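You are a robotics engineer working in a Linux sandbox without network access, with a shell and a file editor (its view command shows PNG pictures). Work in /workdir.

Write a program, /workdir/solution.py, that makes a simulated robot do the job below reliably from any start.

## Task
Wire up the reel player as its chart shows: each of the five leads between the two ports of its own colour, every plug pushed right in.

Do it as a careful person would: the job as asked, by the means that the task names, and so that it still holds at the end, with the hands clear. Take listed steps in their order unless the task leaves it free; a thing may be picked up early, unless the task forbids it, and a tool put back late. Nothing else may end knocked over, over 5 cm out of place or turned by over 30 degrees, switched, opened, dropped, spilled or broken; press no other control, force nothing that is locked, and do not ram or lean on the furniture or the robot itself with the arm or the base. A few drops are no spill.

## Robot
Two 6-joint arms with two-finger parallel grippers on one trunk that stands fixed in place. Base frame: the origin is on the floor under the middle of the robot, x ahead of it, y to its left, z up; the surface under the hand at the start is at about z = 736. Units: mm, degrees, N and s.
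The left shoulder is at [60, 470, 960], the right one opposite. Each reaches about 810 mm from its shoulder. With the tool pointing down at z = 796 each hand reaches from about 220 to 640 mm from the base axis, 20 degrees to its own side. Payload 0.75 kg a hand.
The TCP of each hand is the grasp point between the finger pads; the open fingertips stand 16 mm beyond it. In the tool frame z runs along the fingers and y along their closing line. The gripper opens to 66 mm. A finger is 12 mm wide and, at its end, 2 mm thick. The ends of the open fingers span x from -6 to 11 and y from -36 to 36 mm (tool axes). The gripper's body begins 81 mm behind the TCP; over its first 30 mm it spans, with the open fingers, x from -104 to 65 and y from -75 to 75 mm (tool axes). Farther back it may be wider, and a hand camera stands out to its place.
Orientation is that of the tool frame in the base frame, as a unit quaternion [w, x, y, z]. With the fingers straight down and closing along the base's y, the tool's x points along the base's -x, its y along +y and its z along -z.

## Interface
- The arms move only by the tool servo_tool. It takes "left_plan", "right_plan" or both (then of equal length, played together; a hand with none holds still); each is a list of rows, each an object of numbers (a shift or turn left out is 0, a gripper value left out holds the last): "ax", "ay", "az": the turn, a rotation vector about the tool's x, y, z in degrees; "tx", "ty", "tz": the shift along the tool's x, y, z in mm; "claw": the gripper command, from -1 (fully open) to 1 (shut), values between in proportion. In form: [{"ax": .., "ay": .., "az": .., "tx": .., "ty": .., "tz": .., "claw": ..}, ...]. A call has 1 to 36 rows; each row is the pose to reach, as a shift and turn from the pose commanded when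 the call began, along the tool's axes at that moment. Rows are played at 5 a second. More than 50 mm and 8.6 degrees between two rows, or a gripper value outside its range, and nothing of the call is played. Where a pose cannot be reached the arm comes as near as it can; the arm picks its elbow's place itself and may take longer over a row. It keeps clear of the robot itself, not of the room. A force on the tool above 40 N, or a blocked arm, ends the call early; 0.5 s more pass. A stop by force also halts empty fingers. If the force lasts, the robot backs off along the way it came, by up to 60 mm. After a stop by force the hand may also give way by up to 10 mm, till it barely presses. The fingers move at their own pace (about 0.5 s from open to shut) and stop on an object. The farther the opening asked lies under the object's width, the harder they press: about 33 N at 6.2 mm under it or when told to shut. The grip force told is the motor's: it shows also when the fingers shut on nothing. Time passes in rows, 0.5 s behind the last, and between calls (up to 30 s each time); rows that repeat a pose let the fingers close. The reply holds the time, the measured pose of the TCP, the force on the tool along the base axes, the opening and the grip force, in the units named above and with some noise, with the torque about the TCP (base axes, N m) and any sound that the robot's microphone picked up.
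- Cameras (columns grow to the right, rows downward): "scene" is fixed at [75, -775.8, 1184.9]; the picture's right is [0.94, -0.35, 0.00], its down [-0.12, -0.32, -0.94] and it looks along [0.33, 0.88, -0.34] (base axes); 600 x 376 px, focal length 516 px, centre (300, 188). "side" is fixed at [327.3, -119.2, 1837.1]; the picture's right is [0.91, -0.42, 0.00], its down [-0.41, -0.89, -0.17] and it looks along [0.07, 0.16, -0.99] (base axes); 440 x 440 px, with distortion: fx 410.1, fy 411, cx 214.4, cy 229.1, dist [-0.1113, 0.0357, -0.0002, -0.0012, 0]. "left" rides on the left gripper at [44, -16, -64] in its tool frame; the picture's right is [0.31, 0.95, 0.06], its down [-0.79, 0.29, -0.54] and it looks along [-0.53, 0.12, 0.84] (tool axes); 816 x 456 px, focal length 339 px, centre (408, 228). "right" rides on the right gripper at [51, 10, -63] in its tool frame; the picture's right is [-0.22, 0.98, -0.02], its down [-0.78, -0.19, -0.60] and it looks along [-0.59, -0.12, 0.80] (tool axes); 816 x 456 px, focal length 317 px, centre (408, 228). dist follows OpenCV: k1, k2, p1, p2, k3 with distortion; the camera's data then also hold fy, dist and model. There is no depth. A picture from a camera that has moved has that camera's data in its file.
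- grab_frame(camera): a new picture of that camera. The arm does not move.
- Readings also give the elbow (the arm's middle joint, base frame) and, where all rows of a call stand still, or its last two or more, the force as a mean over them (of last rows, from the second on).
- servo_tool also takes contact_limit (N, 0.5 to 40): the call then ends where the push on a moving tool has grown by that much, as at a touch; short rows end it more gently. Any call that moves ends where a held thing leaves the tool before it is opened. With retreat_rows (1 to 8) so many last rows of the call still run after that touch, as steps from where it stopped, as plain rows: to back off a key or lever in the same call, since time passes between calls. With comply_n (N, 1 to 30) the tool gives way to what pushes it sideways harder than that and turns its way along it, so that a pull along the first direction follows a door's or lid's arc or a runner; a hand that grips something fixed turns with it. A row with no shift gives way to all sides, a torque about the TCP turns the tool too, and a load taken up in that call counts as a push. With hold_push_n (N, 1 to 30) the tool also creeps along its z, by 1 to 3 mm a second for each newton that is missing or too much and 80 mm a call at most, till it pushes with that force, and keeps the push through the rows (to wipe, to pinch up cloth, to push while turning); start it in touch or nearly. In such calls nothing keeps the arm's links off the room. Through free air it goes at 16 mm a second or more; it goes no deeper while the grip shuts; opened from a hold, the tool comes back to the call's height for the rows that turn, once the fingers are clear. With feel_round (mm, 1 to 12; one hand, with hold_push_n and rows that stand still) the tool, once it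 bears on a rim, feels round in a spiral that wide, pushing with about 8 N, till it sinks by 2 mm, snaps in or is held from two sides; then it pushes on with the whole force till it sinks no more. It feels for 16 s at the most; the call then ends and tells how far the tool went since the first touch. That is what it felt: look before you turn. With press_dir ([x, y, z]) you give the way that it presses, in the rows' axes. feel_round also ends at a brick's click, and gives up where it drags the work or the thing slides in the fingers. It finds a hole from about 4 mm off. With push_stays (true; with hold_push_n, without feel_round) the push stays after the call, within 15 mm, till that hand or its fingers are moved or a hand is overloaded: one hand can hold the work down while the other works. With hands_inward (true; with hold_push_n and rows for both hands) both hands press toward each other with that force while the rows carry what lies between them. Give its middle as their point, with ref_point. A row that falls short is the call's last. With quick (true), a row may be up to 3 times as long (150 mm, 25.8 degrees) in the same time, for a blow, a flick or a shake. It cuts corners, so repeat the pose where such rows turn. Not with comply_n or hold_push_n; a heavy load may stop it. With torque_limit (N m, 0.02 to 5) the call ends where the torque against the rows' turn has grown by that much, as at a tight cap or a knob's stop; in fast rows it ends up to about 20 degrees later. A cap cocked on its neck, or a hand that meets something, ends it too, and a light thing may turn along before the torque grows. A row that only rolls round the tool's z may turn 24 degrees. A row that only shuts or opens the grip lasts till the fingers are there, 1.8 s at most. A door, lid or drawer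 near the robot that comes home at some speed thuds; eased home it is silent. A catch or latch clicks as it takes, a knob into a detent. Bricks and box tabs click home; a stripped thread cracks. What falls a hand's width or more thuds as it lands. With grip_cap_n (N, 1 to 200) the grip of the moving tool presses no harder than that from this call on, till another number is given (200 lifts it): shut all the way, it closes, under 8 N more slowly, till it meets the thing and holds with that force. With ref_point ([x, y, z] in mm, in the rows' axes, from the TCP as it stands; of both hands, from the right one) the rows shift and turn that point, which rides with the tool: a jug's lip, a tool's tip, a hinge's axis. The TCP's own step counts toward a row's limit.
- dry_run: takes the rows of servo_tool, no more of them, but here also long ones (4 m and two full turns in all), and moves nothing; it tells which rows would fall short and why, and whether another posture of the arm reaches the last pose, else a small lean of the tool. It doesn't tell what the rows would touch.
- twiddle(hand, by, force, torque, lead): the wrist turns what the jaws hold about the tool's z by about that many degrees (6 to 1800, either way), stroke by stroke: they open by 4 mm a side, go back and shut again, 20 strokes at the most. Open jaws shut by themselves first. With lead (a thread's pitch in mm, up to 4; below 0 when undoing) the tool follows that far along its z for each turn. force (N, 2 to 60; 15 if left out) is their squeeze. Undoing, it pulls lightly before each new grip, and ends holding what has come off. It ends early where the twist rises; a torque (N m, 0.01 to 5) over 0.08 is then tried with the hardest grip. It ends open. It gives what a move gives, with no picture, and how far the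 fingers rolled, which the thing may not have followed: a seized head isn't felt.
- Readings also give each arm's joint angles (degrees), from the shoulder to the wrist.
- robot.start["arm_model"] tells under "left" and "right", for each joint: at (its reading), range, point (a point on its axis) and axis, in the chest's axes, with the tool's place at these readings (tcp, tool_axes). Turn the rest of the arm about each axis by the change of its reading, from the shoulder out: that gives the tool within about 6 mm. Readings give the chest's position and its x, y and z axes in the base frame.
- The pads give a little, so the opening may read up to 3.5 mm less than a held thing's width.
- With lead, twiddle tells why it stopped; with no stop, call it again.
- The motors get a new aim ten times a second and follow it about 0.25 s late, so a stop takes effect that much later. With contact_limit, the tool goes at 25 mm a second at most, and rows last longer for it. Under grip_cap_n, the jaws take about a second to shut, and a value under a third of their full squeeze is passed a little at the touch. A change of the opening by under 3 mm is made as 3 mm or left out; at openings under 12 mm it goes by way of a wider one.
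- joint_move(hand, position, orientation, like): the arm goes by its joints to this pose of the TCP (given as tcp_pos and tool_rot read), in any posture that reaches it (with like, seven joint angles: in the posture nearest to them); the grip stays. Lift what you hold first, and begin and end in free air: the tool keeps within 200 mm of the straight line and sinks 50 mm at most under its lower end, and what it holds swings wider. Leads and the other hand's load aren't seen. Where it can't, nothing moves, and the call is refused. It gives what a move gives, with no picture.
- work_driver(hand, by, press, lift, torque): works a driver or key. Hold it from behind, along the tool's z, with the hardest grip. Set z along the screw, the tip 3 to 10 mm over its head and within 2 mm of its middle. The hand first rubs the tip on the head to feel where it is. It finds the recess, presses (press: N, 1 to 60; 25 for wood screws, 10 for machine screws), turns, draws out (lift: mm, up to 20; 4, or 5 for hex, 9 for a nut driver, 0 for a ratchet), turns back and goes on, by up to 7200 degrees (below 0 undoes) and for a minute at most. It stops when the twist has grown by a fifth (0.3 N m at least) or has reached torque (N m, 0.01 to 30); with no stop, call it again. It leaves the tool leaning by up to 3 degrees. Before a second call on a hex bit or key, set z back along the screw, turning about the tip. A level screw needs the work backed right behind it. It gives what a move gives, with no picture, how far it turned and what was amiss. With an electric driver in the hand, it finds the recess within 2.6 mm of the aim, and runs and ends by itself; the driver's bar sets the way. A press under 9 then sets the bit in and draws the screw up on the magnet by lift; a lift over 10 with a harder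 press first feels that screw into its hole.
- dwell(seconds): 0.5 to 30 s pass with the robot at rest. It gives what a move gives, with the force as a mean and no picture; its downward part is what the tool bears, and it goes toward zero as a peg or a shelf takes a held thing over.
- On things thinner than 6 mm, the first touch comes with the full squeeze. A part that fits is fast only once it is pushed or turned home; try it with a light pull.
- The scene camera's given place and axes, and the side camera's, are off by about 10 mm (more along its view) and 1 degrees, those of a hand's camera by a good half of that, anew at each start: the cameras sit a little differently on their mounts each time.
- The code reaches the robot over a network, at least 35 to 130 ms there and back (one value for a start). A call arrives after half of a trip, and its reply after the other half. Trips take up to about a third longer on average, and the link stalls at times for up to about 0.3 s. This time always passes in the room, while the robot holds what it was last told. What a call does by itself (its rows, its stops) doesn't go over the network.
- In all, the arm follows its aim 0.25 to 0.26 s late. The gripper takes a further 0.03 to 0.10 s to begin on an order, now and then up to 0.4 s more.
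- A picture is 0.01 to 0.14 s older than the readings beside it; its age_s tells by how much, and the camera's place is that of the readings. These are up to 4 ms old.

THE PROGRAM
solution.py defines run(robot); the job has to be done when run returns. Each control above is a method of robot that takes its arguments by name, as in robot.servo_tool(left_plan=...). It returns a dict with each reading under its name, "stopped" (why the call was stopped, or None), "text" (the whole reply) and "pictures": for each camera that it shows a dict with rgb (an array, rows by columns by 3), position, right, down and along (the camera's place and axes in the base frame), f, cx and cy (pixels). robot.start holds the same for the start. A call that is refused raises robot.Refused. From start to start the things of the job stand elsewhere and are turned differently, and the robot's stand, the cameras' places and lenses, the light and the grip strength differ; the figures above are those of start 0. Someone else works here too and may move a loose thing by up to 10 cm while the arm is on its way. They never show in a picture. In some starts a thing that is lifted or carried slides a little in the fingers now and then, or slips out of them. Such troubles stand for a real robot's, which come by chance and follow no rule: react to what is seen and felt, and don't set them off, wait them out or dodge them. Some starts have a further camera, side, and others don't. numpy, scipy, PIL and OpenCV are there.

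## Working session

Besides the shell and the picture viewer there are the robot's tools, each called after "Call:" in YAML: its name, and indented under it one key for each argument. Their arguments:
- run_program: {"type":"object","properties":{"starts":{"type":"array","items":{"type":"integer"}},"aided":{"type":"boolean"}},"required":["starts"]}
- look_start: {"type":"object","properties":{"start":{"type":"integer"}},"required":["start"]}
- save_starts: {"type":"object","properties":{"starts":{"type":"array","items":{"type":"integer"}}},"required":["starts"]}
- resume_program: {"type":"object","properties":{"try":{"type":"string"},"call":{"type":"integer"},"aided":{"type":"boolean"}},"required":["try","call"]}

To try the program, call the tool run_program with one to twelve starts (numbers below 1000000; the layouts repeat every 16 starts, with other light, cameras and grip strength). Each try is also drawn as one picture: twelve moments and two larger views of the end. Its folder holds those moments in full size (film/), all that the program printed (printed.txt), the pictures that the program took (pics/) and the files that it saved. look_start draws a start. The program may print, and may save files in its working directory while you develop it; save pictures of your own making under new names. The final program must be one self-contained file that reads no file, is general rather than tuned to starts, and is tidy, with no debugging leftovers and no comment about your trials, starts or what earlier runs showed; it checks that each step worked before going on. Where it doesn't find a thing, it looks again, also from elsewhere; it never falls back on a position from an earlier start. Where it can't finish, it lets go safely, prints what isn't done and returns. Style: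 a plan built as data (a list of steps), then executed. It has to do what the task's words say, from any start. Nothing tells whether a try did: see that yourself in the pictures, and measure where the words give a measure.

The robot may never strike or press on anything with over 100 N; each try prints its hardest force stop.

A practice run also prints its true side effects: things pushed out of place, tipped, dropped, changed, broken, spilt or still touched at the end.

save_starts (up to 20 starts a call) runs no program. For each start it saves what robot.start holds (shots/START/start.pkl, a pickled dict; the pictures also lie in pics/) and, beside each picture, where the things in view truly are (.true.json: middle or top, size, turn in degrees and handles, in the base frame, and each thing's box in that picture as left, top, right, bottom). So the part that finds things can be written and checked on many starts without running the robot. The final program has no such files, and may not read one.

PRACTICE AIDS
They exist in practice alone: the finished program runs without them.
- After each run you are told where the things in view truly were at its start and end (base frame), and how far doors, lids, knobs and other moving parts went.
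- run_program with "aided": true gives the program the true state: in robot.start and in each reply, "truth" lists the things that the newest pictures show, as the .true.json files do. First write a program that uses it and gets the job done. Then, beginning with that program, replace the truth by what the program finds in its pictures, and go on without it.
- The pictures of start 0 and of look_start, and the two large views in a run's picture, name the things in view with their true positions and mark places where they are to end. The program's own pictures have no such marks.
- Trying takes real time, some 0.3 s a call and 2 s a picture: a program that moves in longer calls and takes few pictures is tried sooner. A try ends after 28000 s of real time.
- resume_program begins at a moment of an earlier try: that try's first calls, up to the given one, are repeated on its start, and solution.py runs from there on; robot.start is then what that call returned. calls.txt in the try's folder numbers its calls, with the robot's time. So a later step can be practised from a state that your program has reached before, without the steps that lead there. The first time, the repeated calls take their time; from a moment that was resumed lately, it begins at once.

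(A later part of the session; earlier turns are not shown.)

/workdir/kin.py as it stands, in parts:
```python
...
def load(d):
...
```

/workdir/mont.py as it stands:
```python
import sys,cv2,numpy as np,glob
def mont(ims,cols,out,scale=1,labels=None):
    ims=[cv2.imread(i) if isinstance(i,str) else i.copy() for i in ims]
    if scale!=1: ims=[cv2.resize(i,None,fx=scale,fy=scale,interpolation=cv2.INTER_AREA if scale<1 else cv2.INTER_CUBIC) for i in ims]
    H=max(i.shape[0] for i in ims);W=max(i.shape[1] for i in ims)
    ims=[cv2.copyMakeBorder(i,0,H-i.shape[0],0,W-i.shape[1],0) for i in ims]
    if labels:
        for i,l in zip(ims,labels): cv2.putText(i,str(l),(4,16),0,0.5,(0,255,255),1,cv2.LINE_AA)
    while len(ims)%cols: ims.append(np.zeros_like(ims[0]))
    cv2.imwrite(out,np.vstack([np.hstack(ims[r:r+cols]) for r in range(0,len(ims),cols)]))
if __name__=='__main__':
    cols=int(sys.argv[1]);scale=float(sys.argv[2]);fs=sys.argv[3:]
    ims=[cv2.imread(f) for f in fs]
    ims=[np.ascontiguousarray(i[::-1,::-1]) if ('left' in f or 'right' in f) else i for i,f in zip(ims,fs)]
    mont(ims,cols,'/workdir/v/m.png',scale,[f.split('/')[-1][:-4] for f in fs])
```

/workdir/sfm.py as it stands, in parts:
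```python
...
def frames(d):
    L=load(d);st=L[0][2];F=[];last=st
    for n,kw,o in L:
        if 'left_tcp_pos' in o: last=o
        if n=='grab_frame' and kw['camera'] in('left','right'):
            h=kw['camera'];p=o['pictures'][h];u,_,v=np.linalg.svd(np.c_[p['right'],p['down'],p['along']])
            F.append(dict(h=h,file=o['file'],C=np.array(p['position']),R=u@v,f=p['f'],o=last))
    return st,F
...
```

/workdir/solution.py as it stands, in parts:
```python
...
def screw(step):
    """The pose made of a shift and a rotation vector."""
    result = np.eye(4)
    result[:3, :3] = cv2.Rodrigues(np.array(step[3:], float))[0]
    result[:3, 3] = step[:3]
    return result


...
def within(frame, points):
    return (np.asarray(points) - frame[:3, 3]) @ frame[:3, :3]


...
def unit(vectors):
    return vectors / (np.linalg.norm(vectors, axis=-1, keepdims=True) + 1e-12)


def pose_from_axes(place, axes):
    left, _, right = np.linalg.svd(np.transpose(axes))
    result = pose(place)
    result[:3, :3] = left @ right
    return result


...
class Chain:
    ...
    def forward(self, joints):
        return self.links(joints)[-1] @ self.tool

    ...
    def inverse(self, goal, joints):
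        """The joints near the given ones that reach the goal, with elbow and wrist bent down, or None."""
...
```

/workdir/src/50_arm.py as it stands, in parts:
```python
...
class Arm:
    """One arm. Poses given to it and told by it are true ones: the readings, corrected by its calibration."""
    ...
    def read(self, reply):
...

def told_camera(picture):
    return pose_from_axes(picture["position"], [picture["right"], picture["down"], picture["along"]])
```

View /workdir/v/m.png

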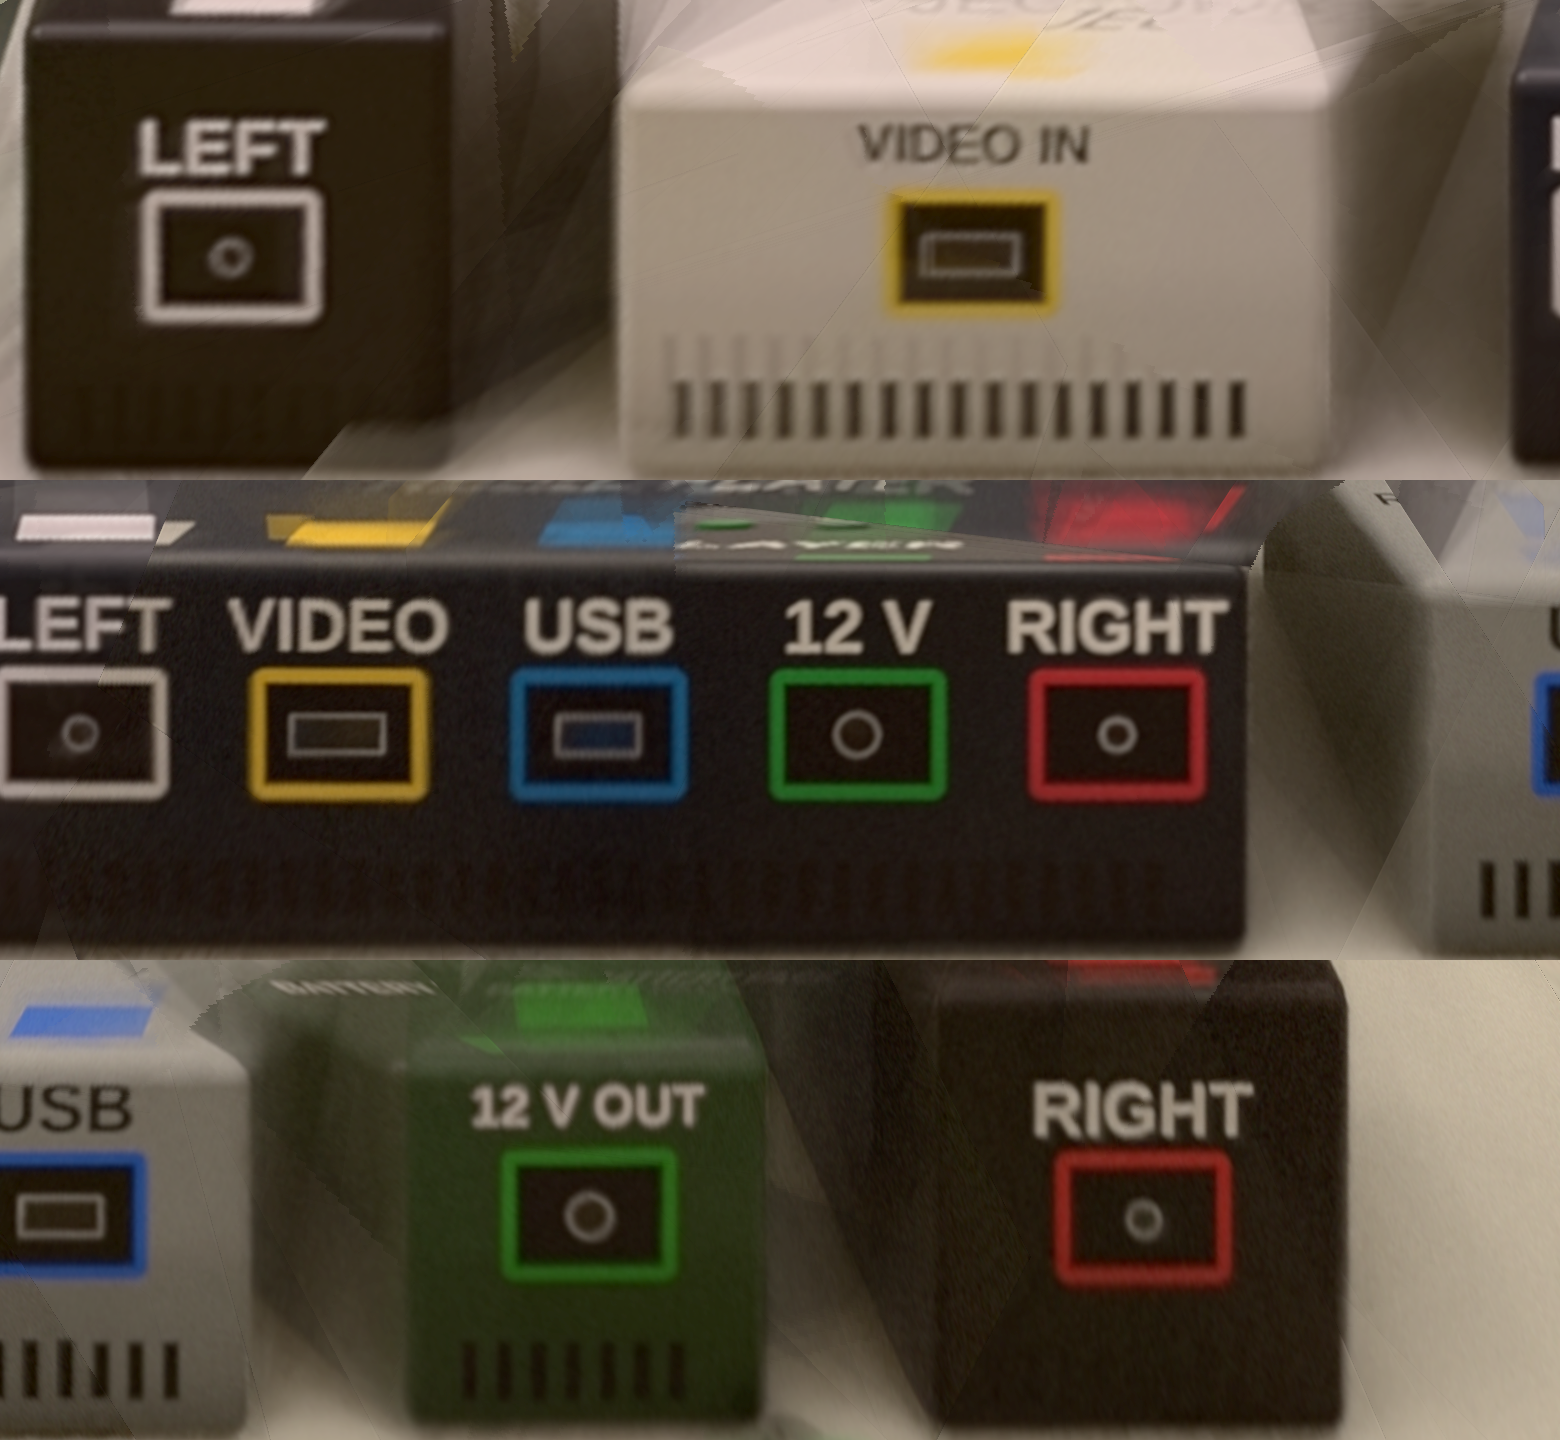

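```bash
cd /workdir; python3 mont.py 3 .66 $(for s in 0 2 3 4 9 15; do ls runs/005_start$s/pics/*left.png | sed -n '5p;7p'; ls runs/005_start$s/pics/*right.png | sed -n '6p'; done)
```

```text
(no output)
```

View /workdir/v/m.png

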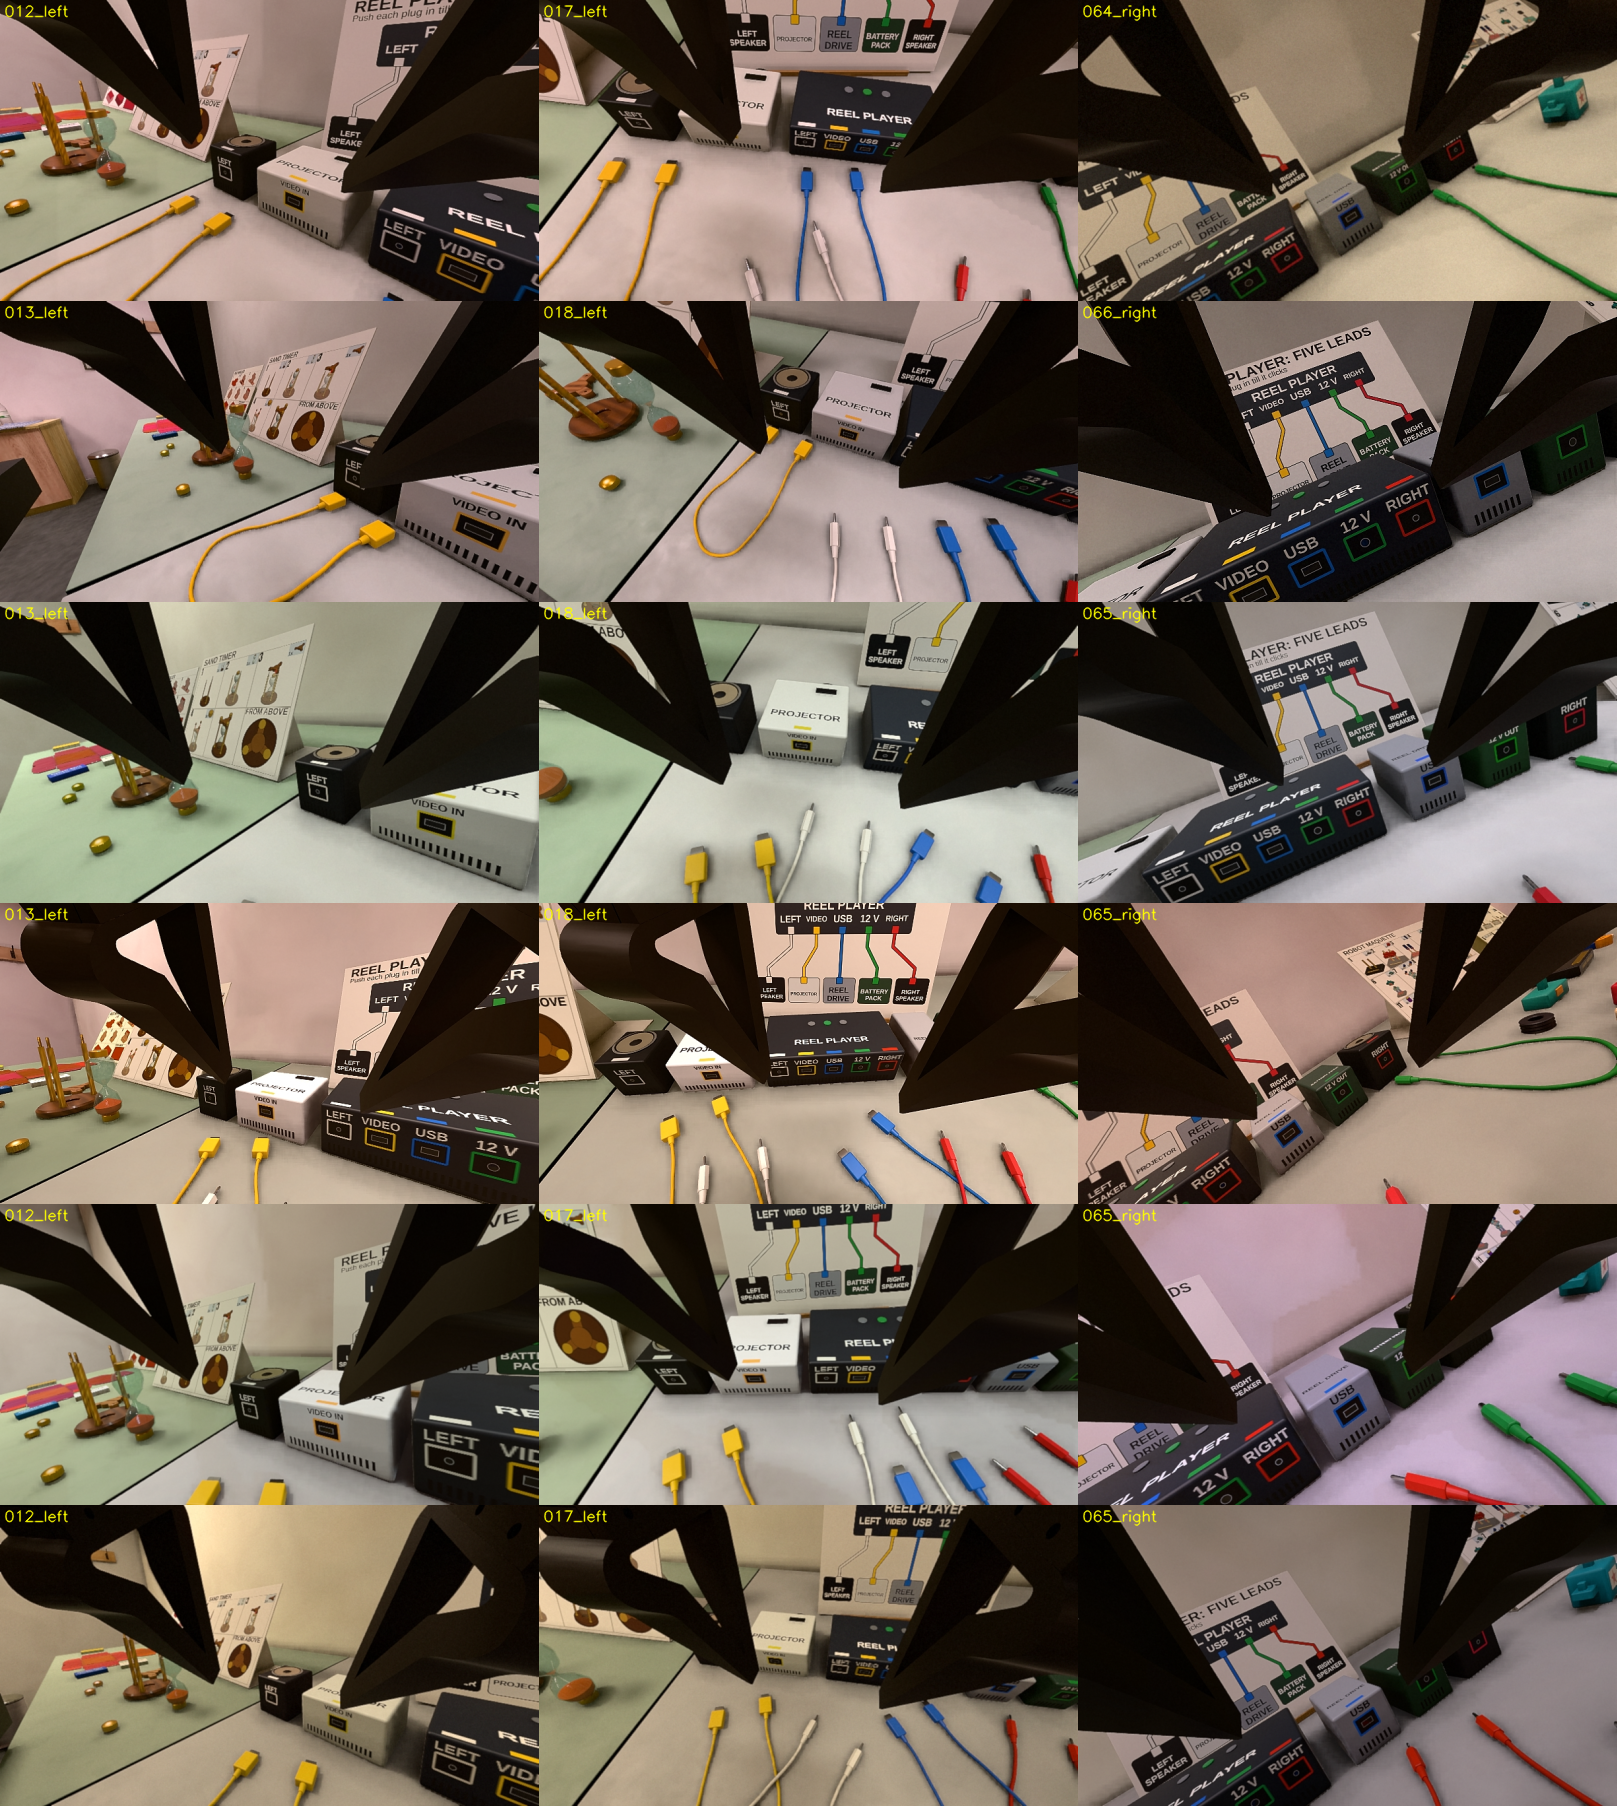

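```bash
cd /workdir; cat > b1.py <<'EOF'
from sfm import *
from mont import mont
ims=[]
for s,h in ((4,'left'),(15,'right')):
    st,F=frames(f'runs/005_start{s}');G=[f for f in F if f['h']==h][-4:]
    for f in G: print(f['C'],Rot.from_matrix(f['R']@G[0]['R'].T).as_rotvec(degrees=True),f['o'][h+'_tcp_pos'],f['o'][h+'_width'])
    for f in (G[0],G[3]):
        im=cv2.imread(f['file']);ims.append((255*(im/255)**.5).astype('u1'))
mont(ims,2,'v/m.png')
EOF
python3 b1.py
```

```text
[287.4 142.6 897.2] [0. 0. 0.] [339.2, 150.3, 830.2] 66.0
[287.1 142.8 897.1] [-0.11  0.1  -0.28] [338.8, 149.9, 830.2] 44.0
[287.  142.6 897.2] [-0.17  0.17 -0.23] [338.6, 149.7, 830.4] 22.0
[286.8 142.4 897.4] [-0.21  0.22 -0.19] [338.4, 149.5, 830.4] 12.0
[ 291.2 -144.6  894.9] [0. 0. 0.] [339.3, -150.6, 830.7] 66.1
[ 290.7 -143.8  894.3] [ 0.1   0.22 -0.13] [338.3, -149.7, 830.3] 44.1
[ 290.8 -143.8  894.2] [ 0.07  0.18 -0.2 ] [338.4, -149.8, 830.3] 22.0
[ 290.5 -143.2  894.4] [ 0.05  0.16 -0.33] [338.3, -149.7, 830.3] 11.9
```

View /workdir/v/m.png

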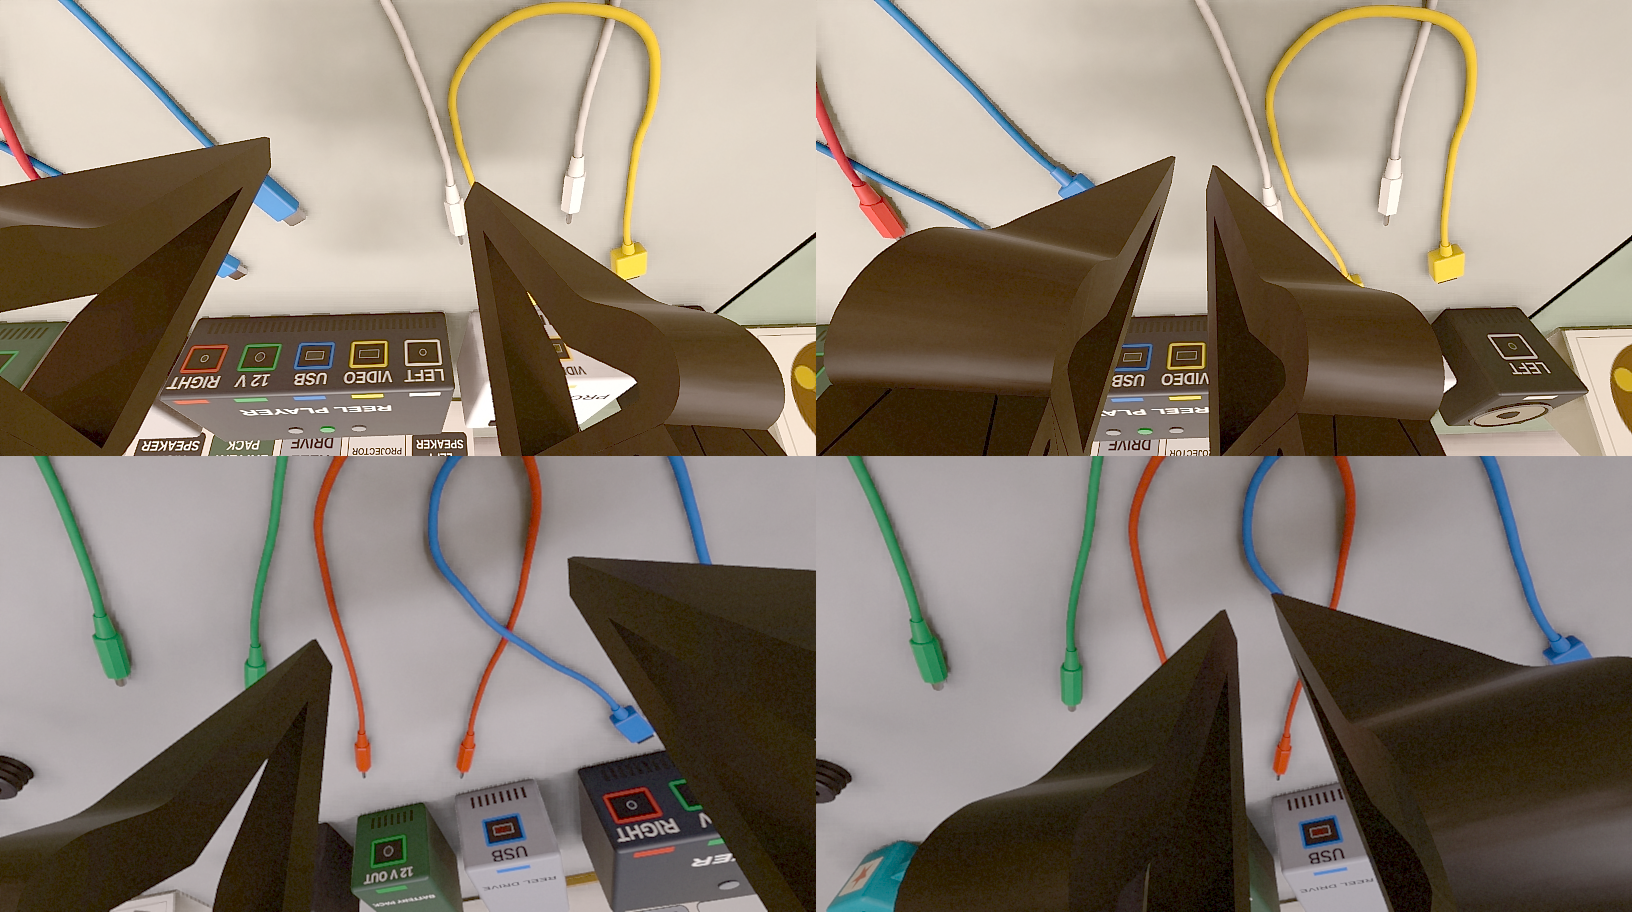

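```bash
cd /workdir; cat > src/20_pictures.py <<'EOF'
# ---------------------------------------------------------------- pictures


def told_camera(picture):
    return pose_from_axes(picture["position"], [picture["right"], picture["down"], picture["along"]])


class View:
    """A picture of a hand camera, with the arm's joints and opening at that moment."""

    def __init__(self, arm, picture):
        self.arm, self.opening = arm, arm.opening
        self.rgb = np.asarray(picture["rgb"])
        self.focal = picture["f"]
        self.centre = np.array([picture["cx"], picture["cy"]]) - 0.5
        told = told_camera(picture) @ np.linalg.inv(arm.told_mount)
        told[:3, 3] = (told[:3, 3] + arm.chain.forward(arm.joints)[:3, 3]) / 2
        exact = arm.chain.inverse(told, arm.joints)
        self.joints = arm.joints if exact is None else exact

    @property
    def tool(self):
        return self.arm.chain.forward(self.joints + self.arm.offsets)

    @property
    def camera(self):
        return self.tool @ self.arm.mount

    def pixels(self, points):
        """Where points, given in the camera's own frame, lie in the picture."""
        return self.centre + self.focal * points[..., :2] / np.maximum(points[..., 2:], 1.0)

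    def rays(self, pixels):
        return unit(np.insert((pixels - self.centre) / self.focal, 2, 1.0, axis=-1))

    def shows(self, pixels, margin=3):
        return np.all((pixels > margin) & (pixels < np.array(self.rgb.shape[1::-1]) - 1 - margin), axis=-1)


def blurred(image, width):
    return cv2.GaussianBlur(image.astype(np.float32), (0, 0), width)


def sample(image, pixels):
    if image.ndim == 3:
        return np.stack([sample(image[..., k], pixels) for k in range(image.shape[2])], axis=-1)
    return ndimage.map_coordinates(image, [pixels[..., 1], pixels[..., 0]], np.float32, order=1, mode="nearest")


def outline(corners, spacing=3.0):
    """Points along the convex hull of pixels: their shares of each corner, and their outward normals."""
    hull = cv2.convexHull(corners.astype(np.float32), returnPoints=False).ravel()
    sides = corners[np.roll(hull, -1)] - corners[hull]
    ends = np.r_[0, np.cumsum(np.linalg.norm(sides, axis=1) + 1e-9)]
    count = int(np.clip(ends[-1] / spacing, 8, 400))
    marks = (np.arange(count) + 0.5) * ends[-1] / count
    side = np.searchsorted(ends, marks) - 1
    part = ((marks - ends[side]) / np.diff(ends)[side])[:, None]
    pick = np.eye(len(corners))
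    return (1 - part) * pick[hull[side]] + part * pick[np.roll(hull, -1)[side]], unit(sides[side, ::-1] * [1, -1])


def find_edges(image, pixels, normals, reach):
    """How far along each normal the clearest near edge lies, and its strength.

    In a one-channel image only a rise counts, in a colour image any change.
    """
    marks = np.arange(-reach - 1, reach + 1.1, 0.5)
    profile = sample(image, pixels[:, None] + marks[:, None] * normals[:, None])
    rise = profile[:, 2:] - profile[:, :-2]
    if rise.ndim == 3:
        rise = np.linalg.norm(rise, axis=2)
    before, middle, after = rise[:, :-2], rise[:, 1:-1], rise[:, 2:]
    marks = marks[2:-2]
    peaks = np.where((middle >= before) & (middle > after), np.maximum(middle, 0), 0)
    best = np.arange(len(pixels)), np.argmax(peaks * np.exp(-(marks / reach) ** 2), axis=1)
    bend = np.minimum(before - 2 * middle + after, -1e-6)[best]
    return marks[best[1]] + np.clip(0.25 * (before - after)[best] / bend, -0.25, 0.25), peaks[best]
EOF
python3 - <<'EOF'
s=open('src/50_arm.py').read();open('src/50_arm.py','w').write(s[:s.index('\n\ndef told_camera')])
EOF
cat > build.py <<'EOF'
import glob,sys
def source(): return '\n\n'.join(open(f).read().rstrip('\n')+'\n' for f in sorted(glob.glob('/workdir/src/*.py')))
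if __name__=='__main__':
    open('/workdir/solution.py','w').write(source()+''.join('\n\n'+open(f'/workdir/dev/{x}.py').read() for x in (['rec']+sys.argv[1:] if sys.argv[1:] else [])))
EOF
cat > off.py <<'EOF'
"""offline access: everything of src/ plus logs of tries"""
import build,sys,pickle,json,glob,time
open('/workdir/_lib.py','w').write(build.source())
import _lib
from _lib import *
from kin import load
from mont import mont
np.set_printoptions(precision=2,suppress=True,linewidth=200)
_lib.dbg=print
class Stub:
    def __init__(s,st): s.start=st
def views(d):
    L=load(d);r=Stub(L[0][2]);A={h:Arm(r,h) for h in('left','right')};V=[];n=0
    for name,kw,o in L:
        n+=name not in('note','start')
        if 'left_tcp_pos' in o:
            for a in A.values(): a.read(o)
        if name=='grab_frame' and kw['camera'] in A:
            p=dict(o['pictures'][kw['camera']]);p['rgb']=cv2.imread(o['file'])[...,::-1].copy();V.append(View(A[kw['camera']],p));V[-1].truth=o.get('truth');V[-1].n=n
    return A,V
def bgr(v,g=.75): return np.ascontiguousarray((255*(v.rgb[...,::-1]/255)**g).astype('u1'))
def crop(v,px,size=120,z=3,c=None,col=(0,255,0)):
    c=np.round((px.min(0)+px.max(0))/2 if c is None else c)-size//2
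    im=cv2.warpAffine(bgr(v),np.array([[z,0,-c[0]*z],[0,z,-c[1]*z]],float),(int(size*z),int(size*z)),flags=cv2.INTER_CUBIC)
    for p in px: cv2.circle(im,tuple(np.round((p-c)*z*16).astype(int).tolist()),8,col,-1,cv2.LINE_AA,4)
    return np.ascontiguousarray(im[::-1,::-1])
EOF
cat > b2.py <<'EOF'
from off import *
def solid(g,side,w):
    xr,xf,y0,t,ir,iy,jf,jy,ox,oy=g
    P=np.array([[xr,y0,16],[xf,y0,16],[xr,y0+t,16],[xf,y0+t,16],[ir,iy,-30],[jf,jy,-30],[ox,oy,-30],[jf,oy,-30]])
    return (P+[0,w/2,0])*[1,side,1]
g=np.array([6,-6,0,1.5,16,1,-6,1,16,18.]);g0=g.copy()
S=[]
for s in(0,2,3,4,9,15):
    A,V=views(f'runs/005_start{s}')
    for a in A.values():
        W=[v for v in V if v.arm is a];im=blurred(np.clip(np.sort([v.rgb.max(2) for v in W[:-3]],0)[-2],50,110),1.5);v=W[0]
        P=[];N=[]
        for side in(1,-1):
            X=solid(g,side,66);w,n=outline(v.pixels(within(a.mount,X)));k=(w@X)[:,2]>2;P.append((w@X)[k]);N.append(n[k])
        P=np.vstack(P);N=np.vstack(N);T=np.stack(np.meshgrid(np.arange(-14,15,1),np.arange(-14,15,1),np.arange(-24,25,2)),-1).reshape(-1,3)
        px=v.pixels(within(a.mount,P)-T[:,None]);sc=(sample(im,px+3*N)-sample(im,px-3*N)).mean(1);t=T[sc.argmax()]
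        S.append([a,W[-4:],np.r_[t,0,0,0.]]);print(s,a.name,t,sc.max())
        for v in W[-4:]: v.im=blurred(v.rgb.mean(2),.7)
x=np.r_[g,np.concatenate([s[2] for s in S])]
for reach in(12,8,5,3,2,2):
    O=[]
    for i,(a,W,_) in enumerate(S):
        M=a.mount@screw(x[10+6*i:16+6*i])
        for v in W:
            for side in(1,-1):
                X=solid(x[:10],side,v.opening);w,n=outline(v.pixels(within(M,X)));P=w@X;k=(P[:,2]>-2)|((P[:,2]>-18)&(w[:,6:].sum(1)==0));w,n=w[k],n[k];px=v.pixels(within(M,w@X))
                d,st=find_edges(v.im,px,n,reach);k=st>15;O.append((i,v,side,w[k],n[k],(px+d[:,None]*n)[k]))
    def res(x):
        M=[s[0].mount@screw(x[10+6*i:16+6*i]) for i,s in enumerate(S)]
        return np.concatenate([((v.pixels(within(M[i],w@solid(x[:10],side,v.opening)))-p)*n).sum(1) for i,v,side,w,n,p in O]+[(x[10:].reshape(-1,6)/[15,15,25,.015,.015,.015]).ravel(),(x[:10]-g0)/30,[(x[1]+6)*10]])
    r=least_squares(res,x,loss='soft_l1',f_scale=.5,max_nfev=8,x_scale='jac');x=r.x;print(np.median(abs(r.fun)),x[:10])
for i,s in enumerate(S): print(s[0].name,s[0].mount[:3,:3]@x[10+6*i:13+6*i],np.degrees(s[0].mount[:3,:3]@x[13+6*i:16+6*i]),(s[0].mount@screw(x[10+6*i:16+6*i]))[:3,3])
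ims=[]
for i in(0,1,6,11):
  for v in(S[i][1][0],S[i][1][3]):
    M=S[i][0].mount@screw(x[10+6*i:16+6*i]);P=[]
    for side in(1,-1):
        X=v.pixels(within(M,solid(x[:10],side,v.opening)));P.append(outline(X,5)[0]@X)
    ims.append(crop(v,np.vstack(P),330,1.2,c=v.pixels(within(M,[0,0,-5]))))
mont(ims,4,'v/m.png')
EOF
time python3 b2.py
```

```text
0 left [ 4 -2 -4] 49.115738
0 right [ -3   3 -10] 50.531086
2 left [-1 -1  2] 48.425816
2 right [1 0 2] 45.412624
3 left [1 2 2] 47.60055
3 right [3 0 4] 46.511353
4 left [ 3  2 -4] 53.915543
4 right [-1 -3  8] 44.74145
9 left [-2 -2 -2] 44.472282
9 right [-1  4  6] 46.702526
15 left [-5  7 -6] 51.516613
15 right [ 1  2 -2] 45.08499
0.6039519734158896 [ 5.95 -5.57  0.08  1.51  2.28  0.77 -9.27  1.21 16.21 18.95]
0.34814753899723905 [  5.92  -4.61   0.1    1.54 -14.28   2.31 -13.51   2.2   16.16  19.7 ]
0.3076845700822737 [  5.92  -4.37   0.1    1.55 -15.42   2.71 -13.73   3.43  16.11  19.92]
0.15510877349299496 [  4.01  -5.94  -0.05   1.6  -21.73   4.3   -6.     1.    12.95  22.67]
0.15495587474175057 [  3.98  -5.98  -0.02   1.6  -22.15   4.47 -12.9    2.62  12.88  22.73]
0.15203094769049438 [  3.97  -5.98  -0.02   1.6  -22.12   4.46 -16.51   3.62  12.87  22.75]
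left [ 3.52  1.98 -2.51] [-0.36 -0.05 -0.36] [ 47.74 -12.78 -66.63]
right [ 2.15 -1.94 -9.8 ] [-0.17  0.03  0.12] [ 51.78   7.03 -72.28]
left [-1.49 -1.05  0.93] [ 0.47 -0.29 -0.61] [ 48.11  -7.13 -63.04]
right [-4.08  1.6   1.72] [ 0.72  0.31 -0.39] [ 44.48  12.57 -62.69]
left [-4.74  0.91 -1.17] [-0.26  0.18 -0.1 ] [ 44.19  -6.82 -63.74]
right [-4.31  2.33  0.79] [-0.62  0.38 -0.07] [ 51.05  14.81 -65.78]
left [ 0.41  1.51 -5.2 ] [-0.5  -0.01 -0.18] [ 52.48  -5.62 -72.18]
right [-3.26 -2.47  8.95] [-0.83 -0.86  0.34] [ 40.65   9.59 -52.09]
left [ 0.15 -4.68  0.24] [-0.39 -0.32 -0.84] [ 48.74 -16.98 -63.36]
right [-7.04 -2.37  2.11] [ 0.12 -0.47  0.32] [ 38.83   8.31 -58.77]
left [-3.84 -4.31 -9.72] [ 0.37 -0.11 -0.04] [ 50.37 -11.65 -74.38]
right [-1.51  2.65 -1.74] [ 0.76 -0.61  0.31] [ 46.45   8.91 -65.63]
real	0m13.813s
user	0m19.741s
sys	0m0.460s
```

View /workdir/v/m.png

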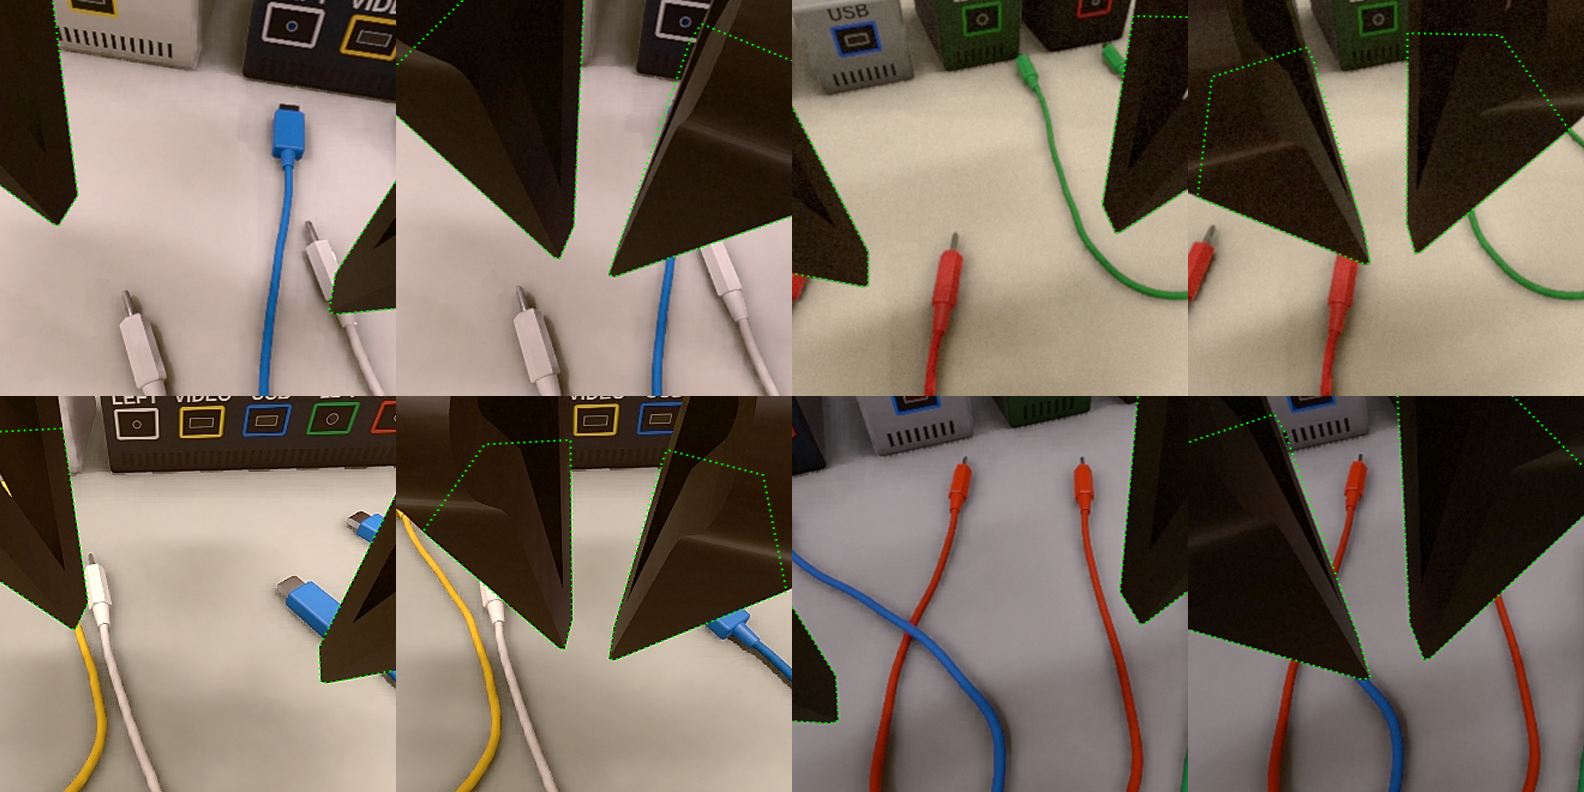

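```bash
cd /workdir; python3 - <<'EOF'
s=open('b2.py').read()
a=s.index('    xr,xf');b=s.index('S=[]')
s=s[:a]+'''    hw,_,y0,t,iw,iy,ow,oy,rw,ry=g
    P=np.array([[hw,y0,16],[-hw,y0,16],[hw,y0+t,16],[-hw,y0+t,16],[rw,ry,-30],[-iw,iy,-30],[ow,oy,-30],[-ow,oy,-30]])
    return (P+[2.5,w/2,0])*[1,side,1]
g=np.array([5,-6,0,1.6,20,4.4,14,22.7,18,4.4]);g0=g.copy()
'''+s[b:]
open('b2.py','w').write(s)
EOF
python3 b2.py | tail -15
```

```text
0.19010764763840354 [ 4.92 -6.    0.01  1.76 20.75  4.39 14.34 21.92 16.39 17.74]
0.1456334199321877 [ 4.96 -6.   -0.03  1.61 21.48  4.53 13.59 22.95 14.54 20.81]
0.14280647742893166 [ 4.96 -6.   -0.04  1.63 21.72  4.55 13.33 23.   14.21 21.02]
left [ 6.39  2.03 -2.86] [-0.33  0.39 -0.34] [ 50.61 -12.73 -66.98]
right [  5.06  -2.11 -10.11] [-0.25  0.41  0.07] [ 54.69   6.86 -72.6 ]
left [ 1.33 -1.16  0.55] [ 0.42  0.2  -0.65] [ 50.93  -7.23 -63.43]
right [-1.27  1.8   1.39] [ 0.8   0.8  -0.31] [ 47.3   12.77 -63.03]
left [-1.85  0.92 -1.47] [-0.25  0.62 -0.11] [ 47.08  -6.81 -64.04]
right [-1.45  2.21  0.43] [-0.68  0.82 -0.1 ] [ 53.92  14.69 -66.14]
left [ 3.16  1.41 -5.61] [-0.55  0.47 -0.21] [ 55.23  -5.72 -72.58]
right [-0.34 -2.4   8.64] [-0.79 -0.38  0.37] [ 43.57   9.66 -52.4 ]
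left [ 2.98 -4.64 -0.1 ] [-0.39  0.16 -0.83] [ 51.57 -16.95 -63.71]
right [-4.05 -2.39  1.91] [ 0.1  -0.09  0.31] [ 41.82   8.29 -58.97]
left [ -0.91  -3.98 -10.04] [0.51 0.26 0.06] [ 53.3  -11.32 -74.7 ]
right [ 1.37  2.53 -2.07] [ 0.69 -0.18  0.27] [ 49.33   8.79 -65.96]
```

```bash
cd /workdir; cat > src/25_fingers.py <<'EOF'
# ---------------------------------------------------------------- the fingers in the picture

FINGER_MIDDLE, FINGER_END, FINGER_HALF_WIDTH = 2.5, 16.0, 5.0
FINGER = np.array([(FINGER_MIDDLE + sign * x, y, z) for sign in (1, -1) for x, y, z in (
    (FINGER_HALF_WIDTH, 0, FINGER_END), (FINGER_HALF_WIDTH, 1.6, FINGER_END), (21.7, 4.55, -30), (13.6, 22.7, -30))])


def fingers(opening):
    """The corners of both fingers' ends in the tool frame."""
    return [(FINGER + [0, opening / 2, 0]) * [1, side, 1] for side in (1, -1)]


def finger_outlines(view, mount):
    points, normals = [], []
    for finger in fingers(view.opening):
        shares, outward = outline(view.pixels(within(mount, finger)))
        along = shares @ FINGER
        near_tip = (along[:, 1] < 9) & (along[:, 2] > -15)
        points.append(shares[near_tip] @ finger)
        normals.append(outward[near_tip])
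    return np.vstack(points), np.vstack(normals)


def locate_camera(views, told_mount):
    """The camera's pose on the tool, from the dark fingers at several openings; None if they don't fit."""
    greys = [blurred(view.rgb.mean(axis=2), 0.7) for view in views]
    shifts = np.array(list(itertools.product(np.arange(-15, 16, 1.5), np.arange(-15, 16, 1.5), np.arange(-27, 28, 3))))
    contrast = 0
    for view, grey in zip(views, greys):
        points, normals = finger_outlines(view, told_mount)
        pixels = view.pixels(within(told_mount, points[::3]) - shifts[:, None])
        soft = blurred(np.clip(grey, 40, 110), 2.0)
        contrast += (sample(soft, pixels + 4 * normals[::3]) - sample(soft, pixels - 4 * normals[::3])).mean(axis=1)
    change = np.r_[shifts[contrast.argmax()], 0, 0, 0]
    for reach in (8, 4, 2, 2):
        mount, seen = told_mount @ screw(change), []
        for view, grey in zip(views, greys):
            points, normals = finger_outlines(view, mount)
            pixels = view.pixels(within(mount, points))
            shift, strength = find_edges(grey, pixels, normals, reach)
            seen.append(np.c_[points, normals, pixels + shift[:, None] * normals][strength > 10])
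        points, normals, edges = np.split(np.vstack(seen), [3, 5], axis=1)

        def misfit(change):
            pixels = views[0].pixels(within(told_mount @ screw(change), points))
            return np.r_[((pixels - edges) * normals).sum(axis=1), change / [10, 10, 15, 0.01, 0.01, 0.01]]

        fit = least_squares(misfit, change, loss="cauchy", f_scale=reach / 4, x_scale="jac")
        change = fit.x
    return told_mount @ screw(change) if np.sum(abs(fit.fun) < 0.5) > 50 * len(views) else None
EOF
cat > src/30_ports.py <<'EOF'
# ---------------------------------------------------------------- ports

COLOURS = ("white", "yellow", "blue", "green", "red")
HUES = {"red": 0, "yellow": 48, "green": 135, "blue": 215}
WINDOW = np.array([25.2, 17.4])  # the dark panel inside a port's coloured frame
WINDOW_CORNERS = np.array([(-1, 1), (1, 1), (1, -1), (-1, -1)]) / 2
PORT_PITCH, PORT_HEIGHT = 44.0, 36.0


def hue_and_saturation(rgb):
    hsv = cv2.cvtColor(np.reshape(rgb, (-1, 1, 3)).astype(np.float32), cv2.COLOR_RGB2HSV).reshape(np.shape(rgb))
    return hsv[..., 0], hsv[..., 1]


def hue_distance(hue, colour):
    return abs((hue - HUES[colour] + 180) % 360 - 180)


def name_colour(rgb):
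    hue, saturation = hue_and_saturation(rgb)
    return "white" if saturation < 0.33 else min(HUES, key=lambda colour: hue_distance(hue, colour))


def colour_cast(views):
    """A camera's tint, taken from the grey table that fills the part of its pictures before the fingers."""
    tint = np.median(np.vstack([view.rgb[:140:4, ::4].reshape(-1, 3) for view in views]), axis=0)
    return (tint / tint.mean()).astype(np.float32)


def window_corners(centres, yaws, size):
    sideways = np.stack([-np.sin(yaws), np.cos(yaws), 0 * yaws], axis=-1)[..., None, :]
    return centres[..., None, :] + WINDOW_CORNERS[:, :1] * size[0] * sideways + WINDOW_CORNERS[:, 1:] * [0, 0, size[1]]


def dark_quadrangles(bright):
    for level in np.geomspace(16, 150, 14):
        contours, tree = cv2.findContours((bright > level).astype(np.uint8), cv2.RETR_CCOMP, cv2.CHAIN_APPROX_SIMPLE)
        for contour, links in zip(contours, tree[0] if contours else ()):
            if links[3] >= 0 and (area := cv2.contourArea(contour)) > 120:
                corners = cv2.approxPolyDP(cv2.convexHull(contour), 0.16 * np.sqrt(area), True)
                if len(corners) == 4 and 0.88 < area / cv2.contourArea(corners) < 1.25:
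                    yield corners[:, 0].astype(float)


def sharpen_quadrangle(bright, corners, reaches=(2.5, 1.5)):
    """The corners moved onto the straight edges round a dark panel, or None where there are no such edges."""
    for reach in reaches:
        lines = []
        for first, second in zip(corners, np.roll(corners, -1, axis=0)):
            parts = np.linspace(0.15, 0.85, 15)
            normal = unit((second - first)[::-1] * [1, -1])
            normal *= np.sign(normal @ (first - corners.mean(axis=0)))
            shift, strength = find_edges(bright, first + np.outer(parts, second - first), np.tile(normal, (15, 1)), reach)
            line = np.polyfit(parts, shift, 1)
            if strength.min() < 2 or np.std(np.polyval(line, parts) - shift) > 0.45:
                return None
            lines.append(np.cross([*(first + line[1] * normal), 1], [*(second + line.sum() * normal), 1]))
        crossings = np.cross(np.roll(lines, 1, axis=0), lines)
        corners = crossings[:, :2] / crossings[:, 2:]
    return corners


@dataclass
class Sighting:
    """A port in one picture."""
    view: View
    corners: np.ndarray
    colour: str
    place: np.ndarray


def place_window(view, corners):
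    """Orders the corners and finds where an upright window that looks like this would stand."""
    camera = view.camera
    rays = view.rays(corners) @ camera[:3, :3].T
    if np.linalg.det(rays[:3]) > 0:
        corners, rays = corners[::-1], rays[::-1]
    for turn in range(4):
        across = np.cross(np.eye(3), np.roll(rays, turn, axis=0)[:, None])
        system = np.concatenate([across, across[:, :, :2] * WINDOW_CORNERS[:, :1, None]], axis=2).reshape(12, 5)
        target = -(across[:, :, 2] * WINDOW_CORNERS[:, 1:] * WINDOW[1]).ravel()
        solution = np.linalg.lstsq(system, target, rcond=None)[0]
        width = np.linalg.norm(solution[3:]) / WINDOW[0]
        ahead = solution[:3] @ rays[0] > 40 and solution[4] > abs(solution[3])
        if ahead and 0.7 < width < 1.4 and np.linalg.norm(system @ solution - target) < 4:
            return np.roll(corners, turn, axis=0), camera[:3, 3] + solution[:3] / np.sqrt(width)
    return None, None


def sight_ports(view):
    """All ports whose frames show whole in the picture."""
    bright = blurred(view.rgb.max(axis=2), 0.7)
    sightings = []
    for corners in dark_quadrangles(bright):
        if any(np.linalg.norm(corners.mean(axis=0) - known.corners.mean(axis=0)) < 8 for known in sightings):
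            continue
        corners = sharpen_quadrangle(bright, corners)
        if corners is None or not view.shows(corners).all():
            continue
        corners, place = place_window(view, corners)
        if corners is None or abs(place[2] - 775) > 60:
            continue
        spokes = (corners + np.roll(corners, 1, axis=0)) / 2 - corners.mean(axis=0)
        frame = sample(view.rgb, corners.mean(axis=0) + 1.11 * spokes).mean(axis=0)
        sightings.append(Sighting(view, corners, name_colour(frame / view.arm.tint), place))
    return sightings
EOF
cat > b3.py <<'EOF'
from off import *
def prep(s):
    A,V=views(f'runs/005_start{s}')
    for a in A.values():
        W=[v for v in V if v.arm is a];t=time.time();a.mount=locate_camera(W[-4:],a.told_mount);a.tint=colour_cast(W)
    return A,V
if __name__=='__main__':
  for s in(0,2,3,4,9,15):
    A,V=prep(s);t=time.time();S=[x for v in V for x in sight_ports(v)]
    print(s,[(a.mount[:3,3],a.tint) for a in A.values()],len(S),round(time.time()-t,1))
    if s in(0,9):
      for c in COLOURS:
        P=np.array(sorted([x.place.round() for x in S if x.colour==c],key=lambda p:p[1])).astype(int);print(c,*P.T,sep='\n')
EOF
time python3 b3.py
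```

```text
0 [(array([ 50.86, -12.7 , -66.85]), array([1.11, 0.97, 0.91], dtype=float32)), (array([ 55.08,   6.75, -72.38]), array([1.14, 1.02, 0.84], dtype=float32))] 110 0.8
white
[504 521 506 510 504 520 513 511 512 512 512 512 530 534 515 502 479 477 490 504 492 495]
[145 146 146 147 147 148 148 148 151 151 151 152 155 158 160 183 387 387 395 403 403 413]
[774 768 773 776 775 761 775 776 775 775 775 766 766 753 765 767 772 773 765 741 764 755]
yellow
[533 528 512 510 520 518 518 520 520 543 521 523 514 491 493 494 506 502 499 499 513 498 499]
[ 96 100 101 101 103 103 105 107 107 110 110 118 144 259 260 261 264 264 265 266 267 268 271]
[755 766 772 774 774 774 775 774 774 750 764 762 758 774 773 772 767 771 768 774 754 769 768]
blue
[543 550 556 554 550 538 551 551 549 561 541 534 516 514 523 538 522 548 529 524 523]
[-114 -111 -109 -108 -105 -101  -93  -93  -86  -81   47   55   57   57   59   60   61   63   63   65   68]
[777 758 762 764 757 758 762 763 760 773 753 766 773 774 775 768 776 753 770 765 765]
green
[562 552 570 566 561 555 567 567 566 567 566 577 550 537 520 517 527 527 534 537 530 531 551]
[-204 -203 -202 -200 -197 -192 -184 -184 -184 -184 -178 -171   -4   11   13   13   14   16   20   21   21   26   63]
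[756 778 758 762 756 752 756 757 757 756 739 767 750 769 774 775 776 776 769 767 763 762 774]
red
[580 589 567 586 585 577 590 580 593 566 571 535 523 534 538 544 542 539 534 563 543]
[-307 -306 -303 -303 -300 -297 -286 -282 -275  -65  -54  -31  -31  -28  -24  -22  -22  -18   -3   24   35]
[751 752 777 756 736 751 746 756 737 742 733 775 775 776 761 765 767 760 767 768 759]
2 [(array([ 51.36,  -7.3 , -63.13]), array([1.07, 0.98, 0.95], dtype=float32)), (array([ 47.68,  12.8 , -62.74]), array([1.06, 0.98, 0.96], dtype=float32))] 83 1.0
3 [(array([ 47.29,  -6.69, -63.89]), array([1.02, 1.04, 0.94], dtype=float32)), (array([ 54.01,  14.74, -66.11]), array([1.01, 0.98, 1.01], dtype=float32))] 86 0.8
4 [(array([ 55.56,  -5.82, -72.4 ]), array([1.12, 1.01, 0.87], dtype=float32)), (array([ 44.13,   9.61, -51.96]), array([1.14, 0.99, 0.87], dtype=float32))] 113 0.8
9 [(array([ 51.77, -16.81, -63.64]), array([1.04, 1.02, 0.94], dtype=float32)), (array([ 42.2 ,   8.18, -58.67]), array([1.05, 0.91, 1.04], dtype=float32))] 87 0.8
white
[466 841 491 493 495 497 499 504 500 505 496 499 508 489 486 482 493 488 503 489 496]
[-611   88  116  119  120  121  123  125  126  129  129  129  130  347  349  350  352  352  355  357  359]
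[826 762 780 783 785 784 790 783 798 792 787 785 785 781 768 786 778 769 770 771 770]
yellow
[496 498 498 514 499 518 504 510 504 491 493 497 494 491 491 497]
[ 72  75  76  77  77  79  83  84  85 223 223 225 228 230 230 232]
[781 784 787 777 786 782 796 792 786 777 777 782 781 783 783 785]
blue
[525 522 507 512 512 512 509 517 524 518 516 517 536 498 525 500 500 500 507]
[-151 -142 -141 -141 -141 -141 -133 -130 -129 -127 -126 -126   24   27   29   31   32   35   39]
[790 785 777 790 790 790 792 795 794 793 794 793 775 784 781 787 790 790 796]
green
[529 529 527 509 529 519 511 518 524 538 501 504 505 510 507 501 509]
[-249 -238 -234 -227 -221 -213 -210 -208  -28  -21  -17  -13  -11  -11   -9   -7   -6]
[781 792 792 782 804 797 798 795 783 778 786 789 768 795 795 793 796]
red
[539 535 514 540 530 530 529 511 503 509 514 512 511 512]
[-341 -325 -315 -315 -314 -302  -73  -67  -61  -57  -55  -53  -52  -51]
[779 791 786 802 795 792 781 786 789 769 795 794 794 795]
15 [(array([ 53.63, -11.21, -74.53]), array([1.13, 1.03, 0.84], dtype=float32)), (array([ 49.96,   8.63, -65.55]), array([1.06, 0.97, 0.98], dtype=float32))] 92 0.8
real	0m9.071s
user	0m9.243s
sys	0m0.361s
```

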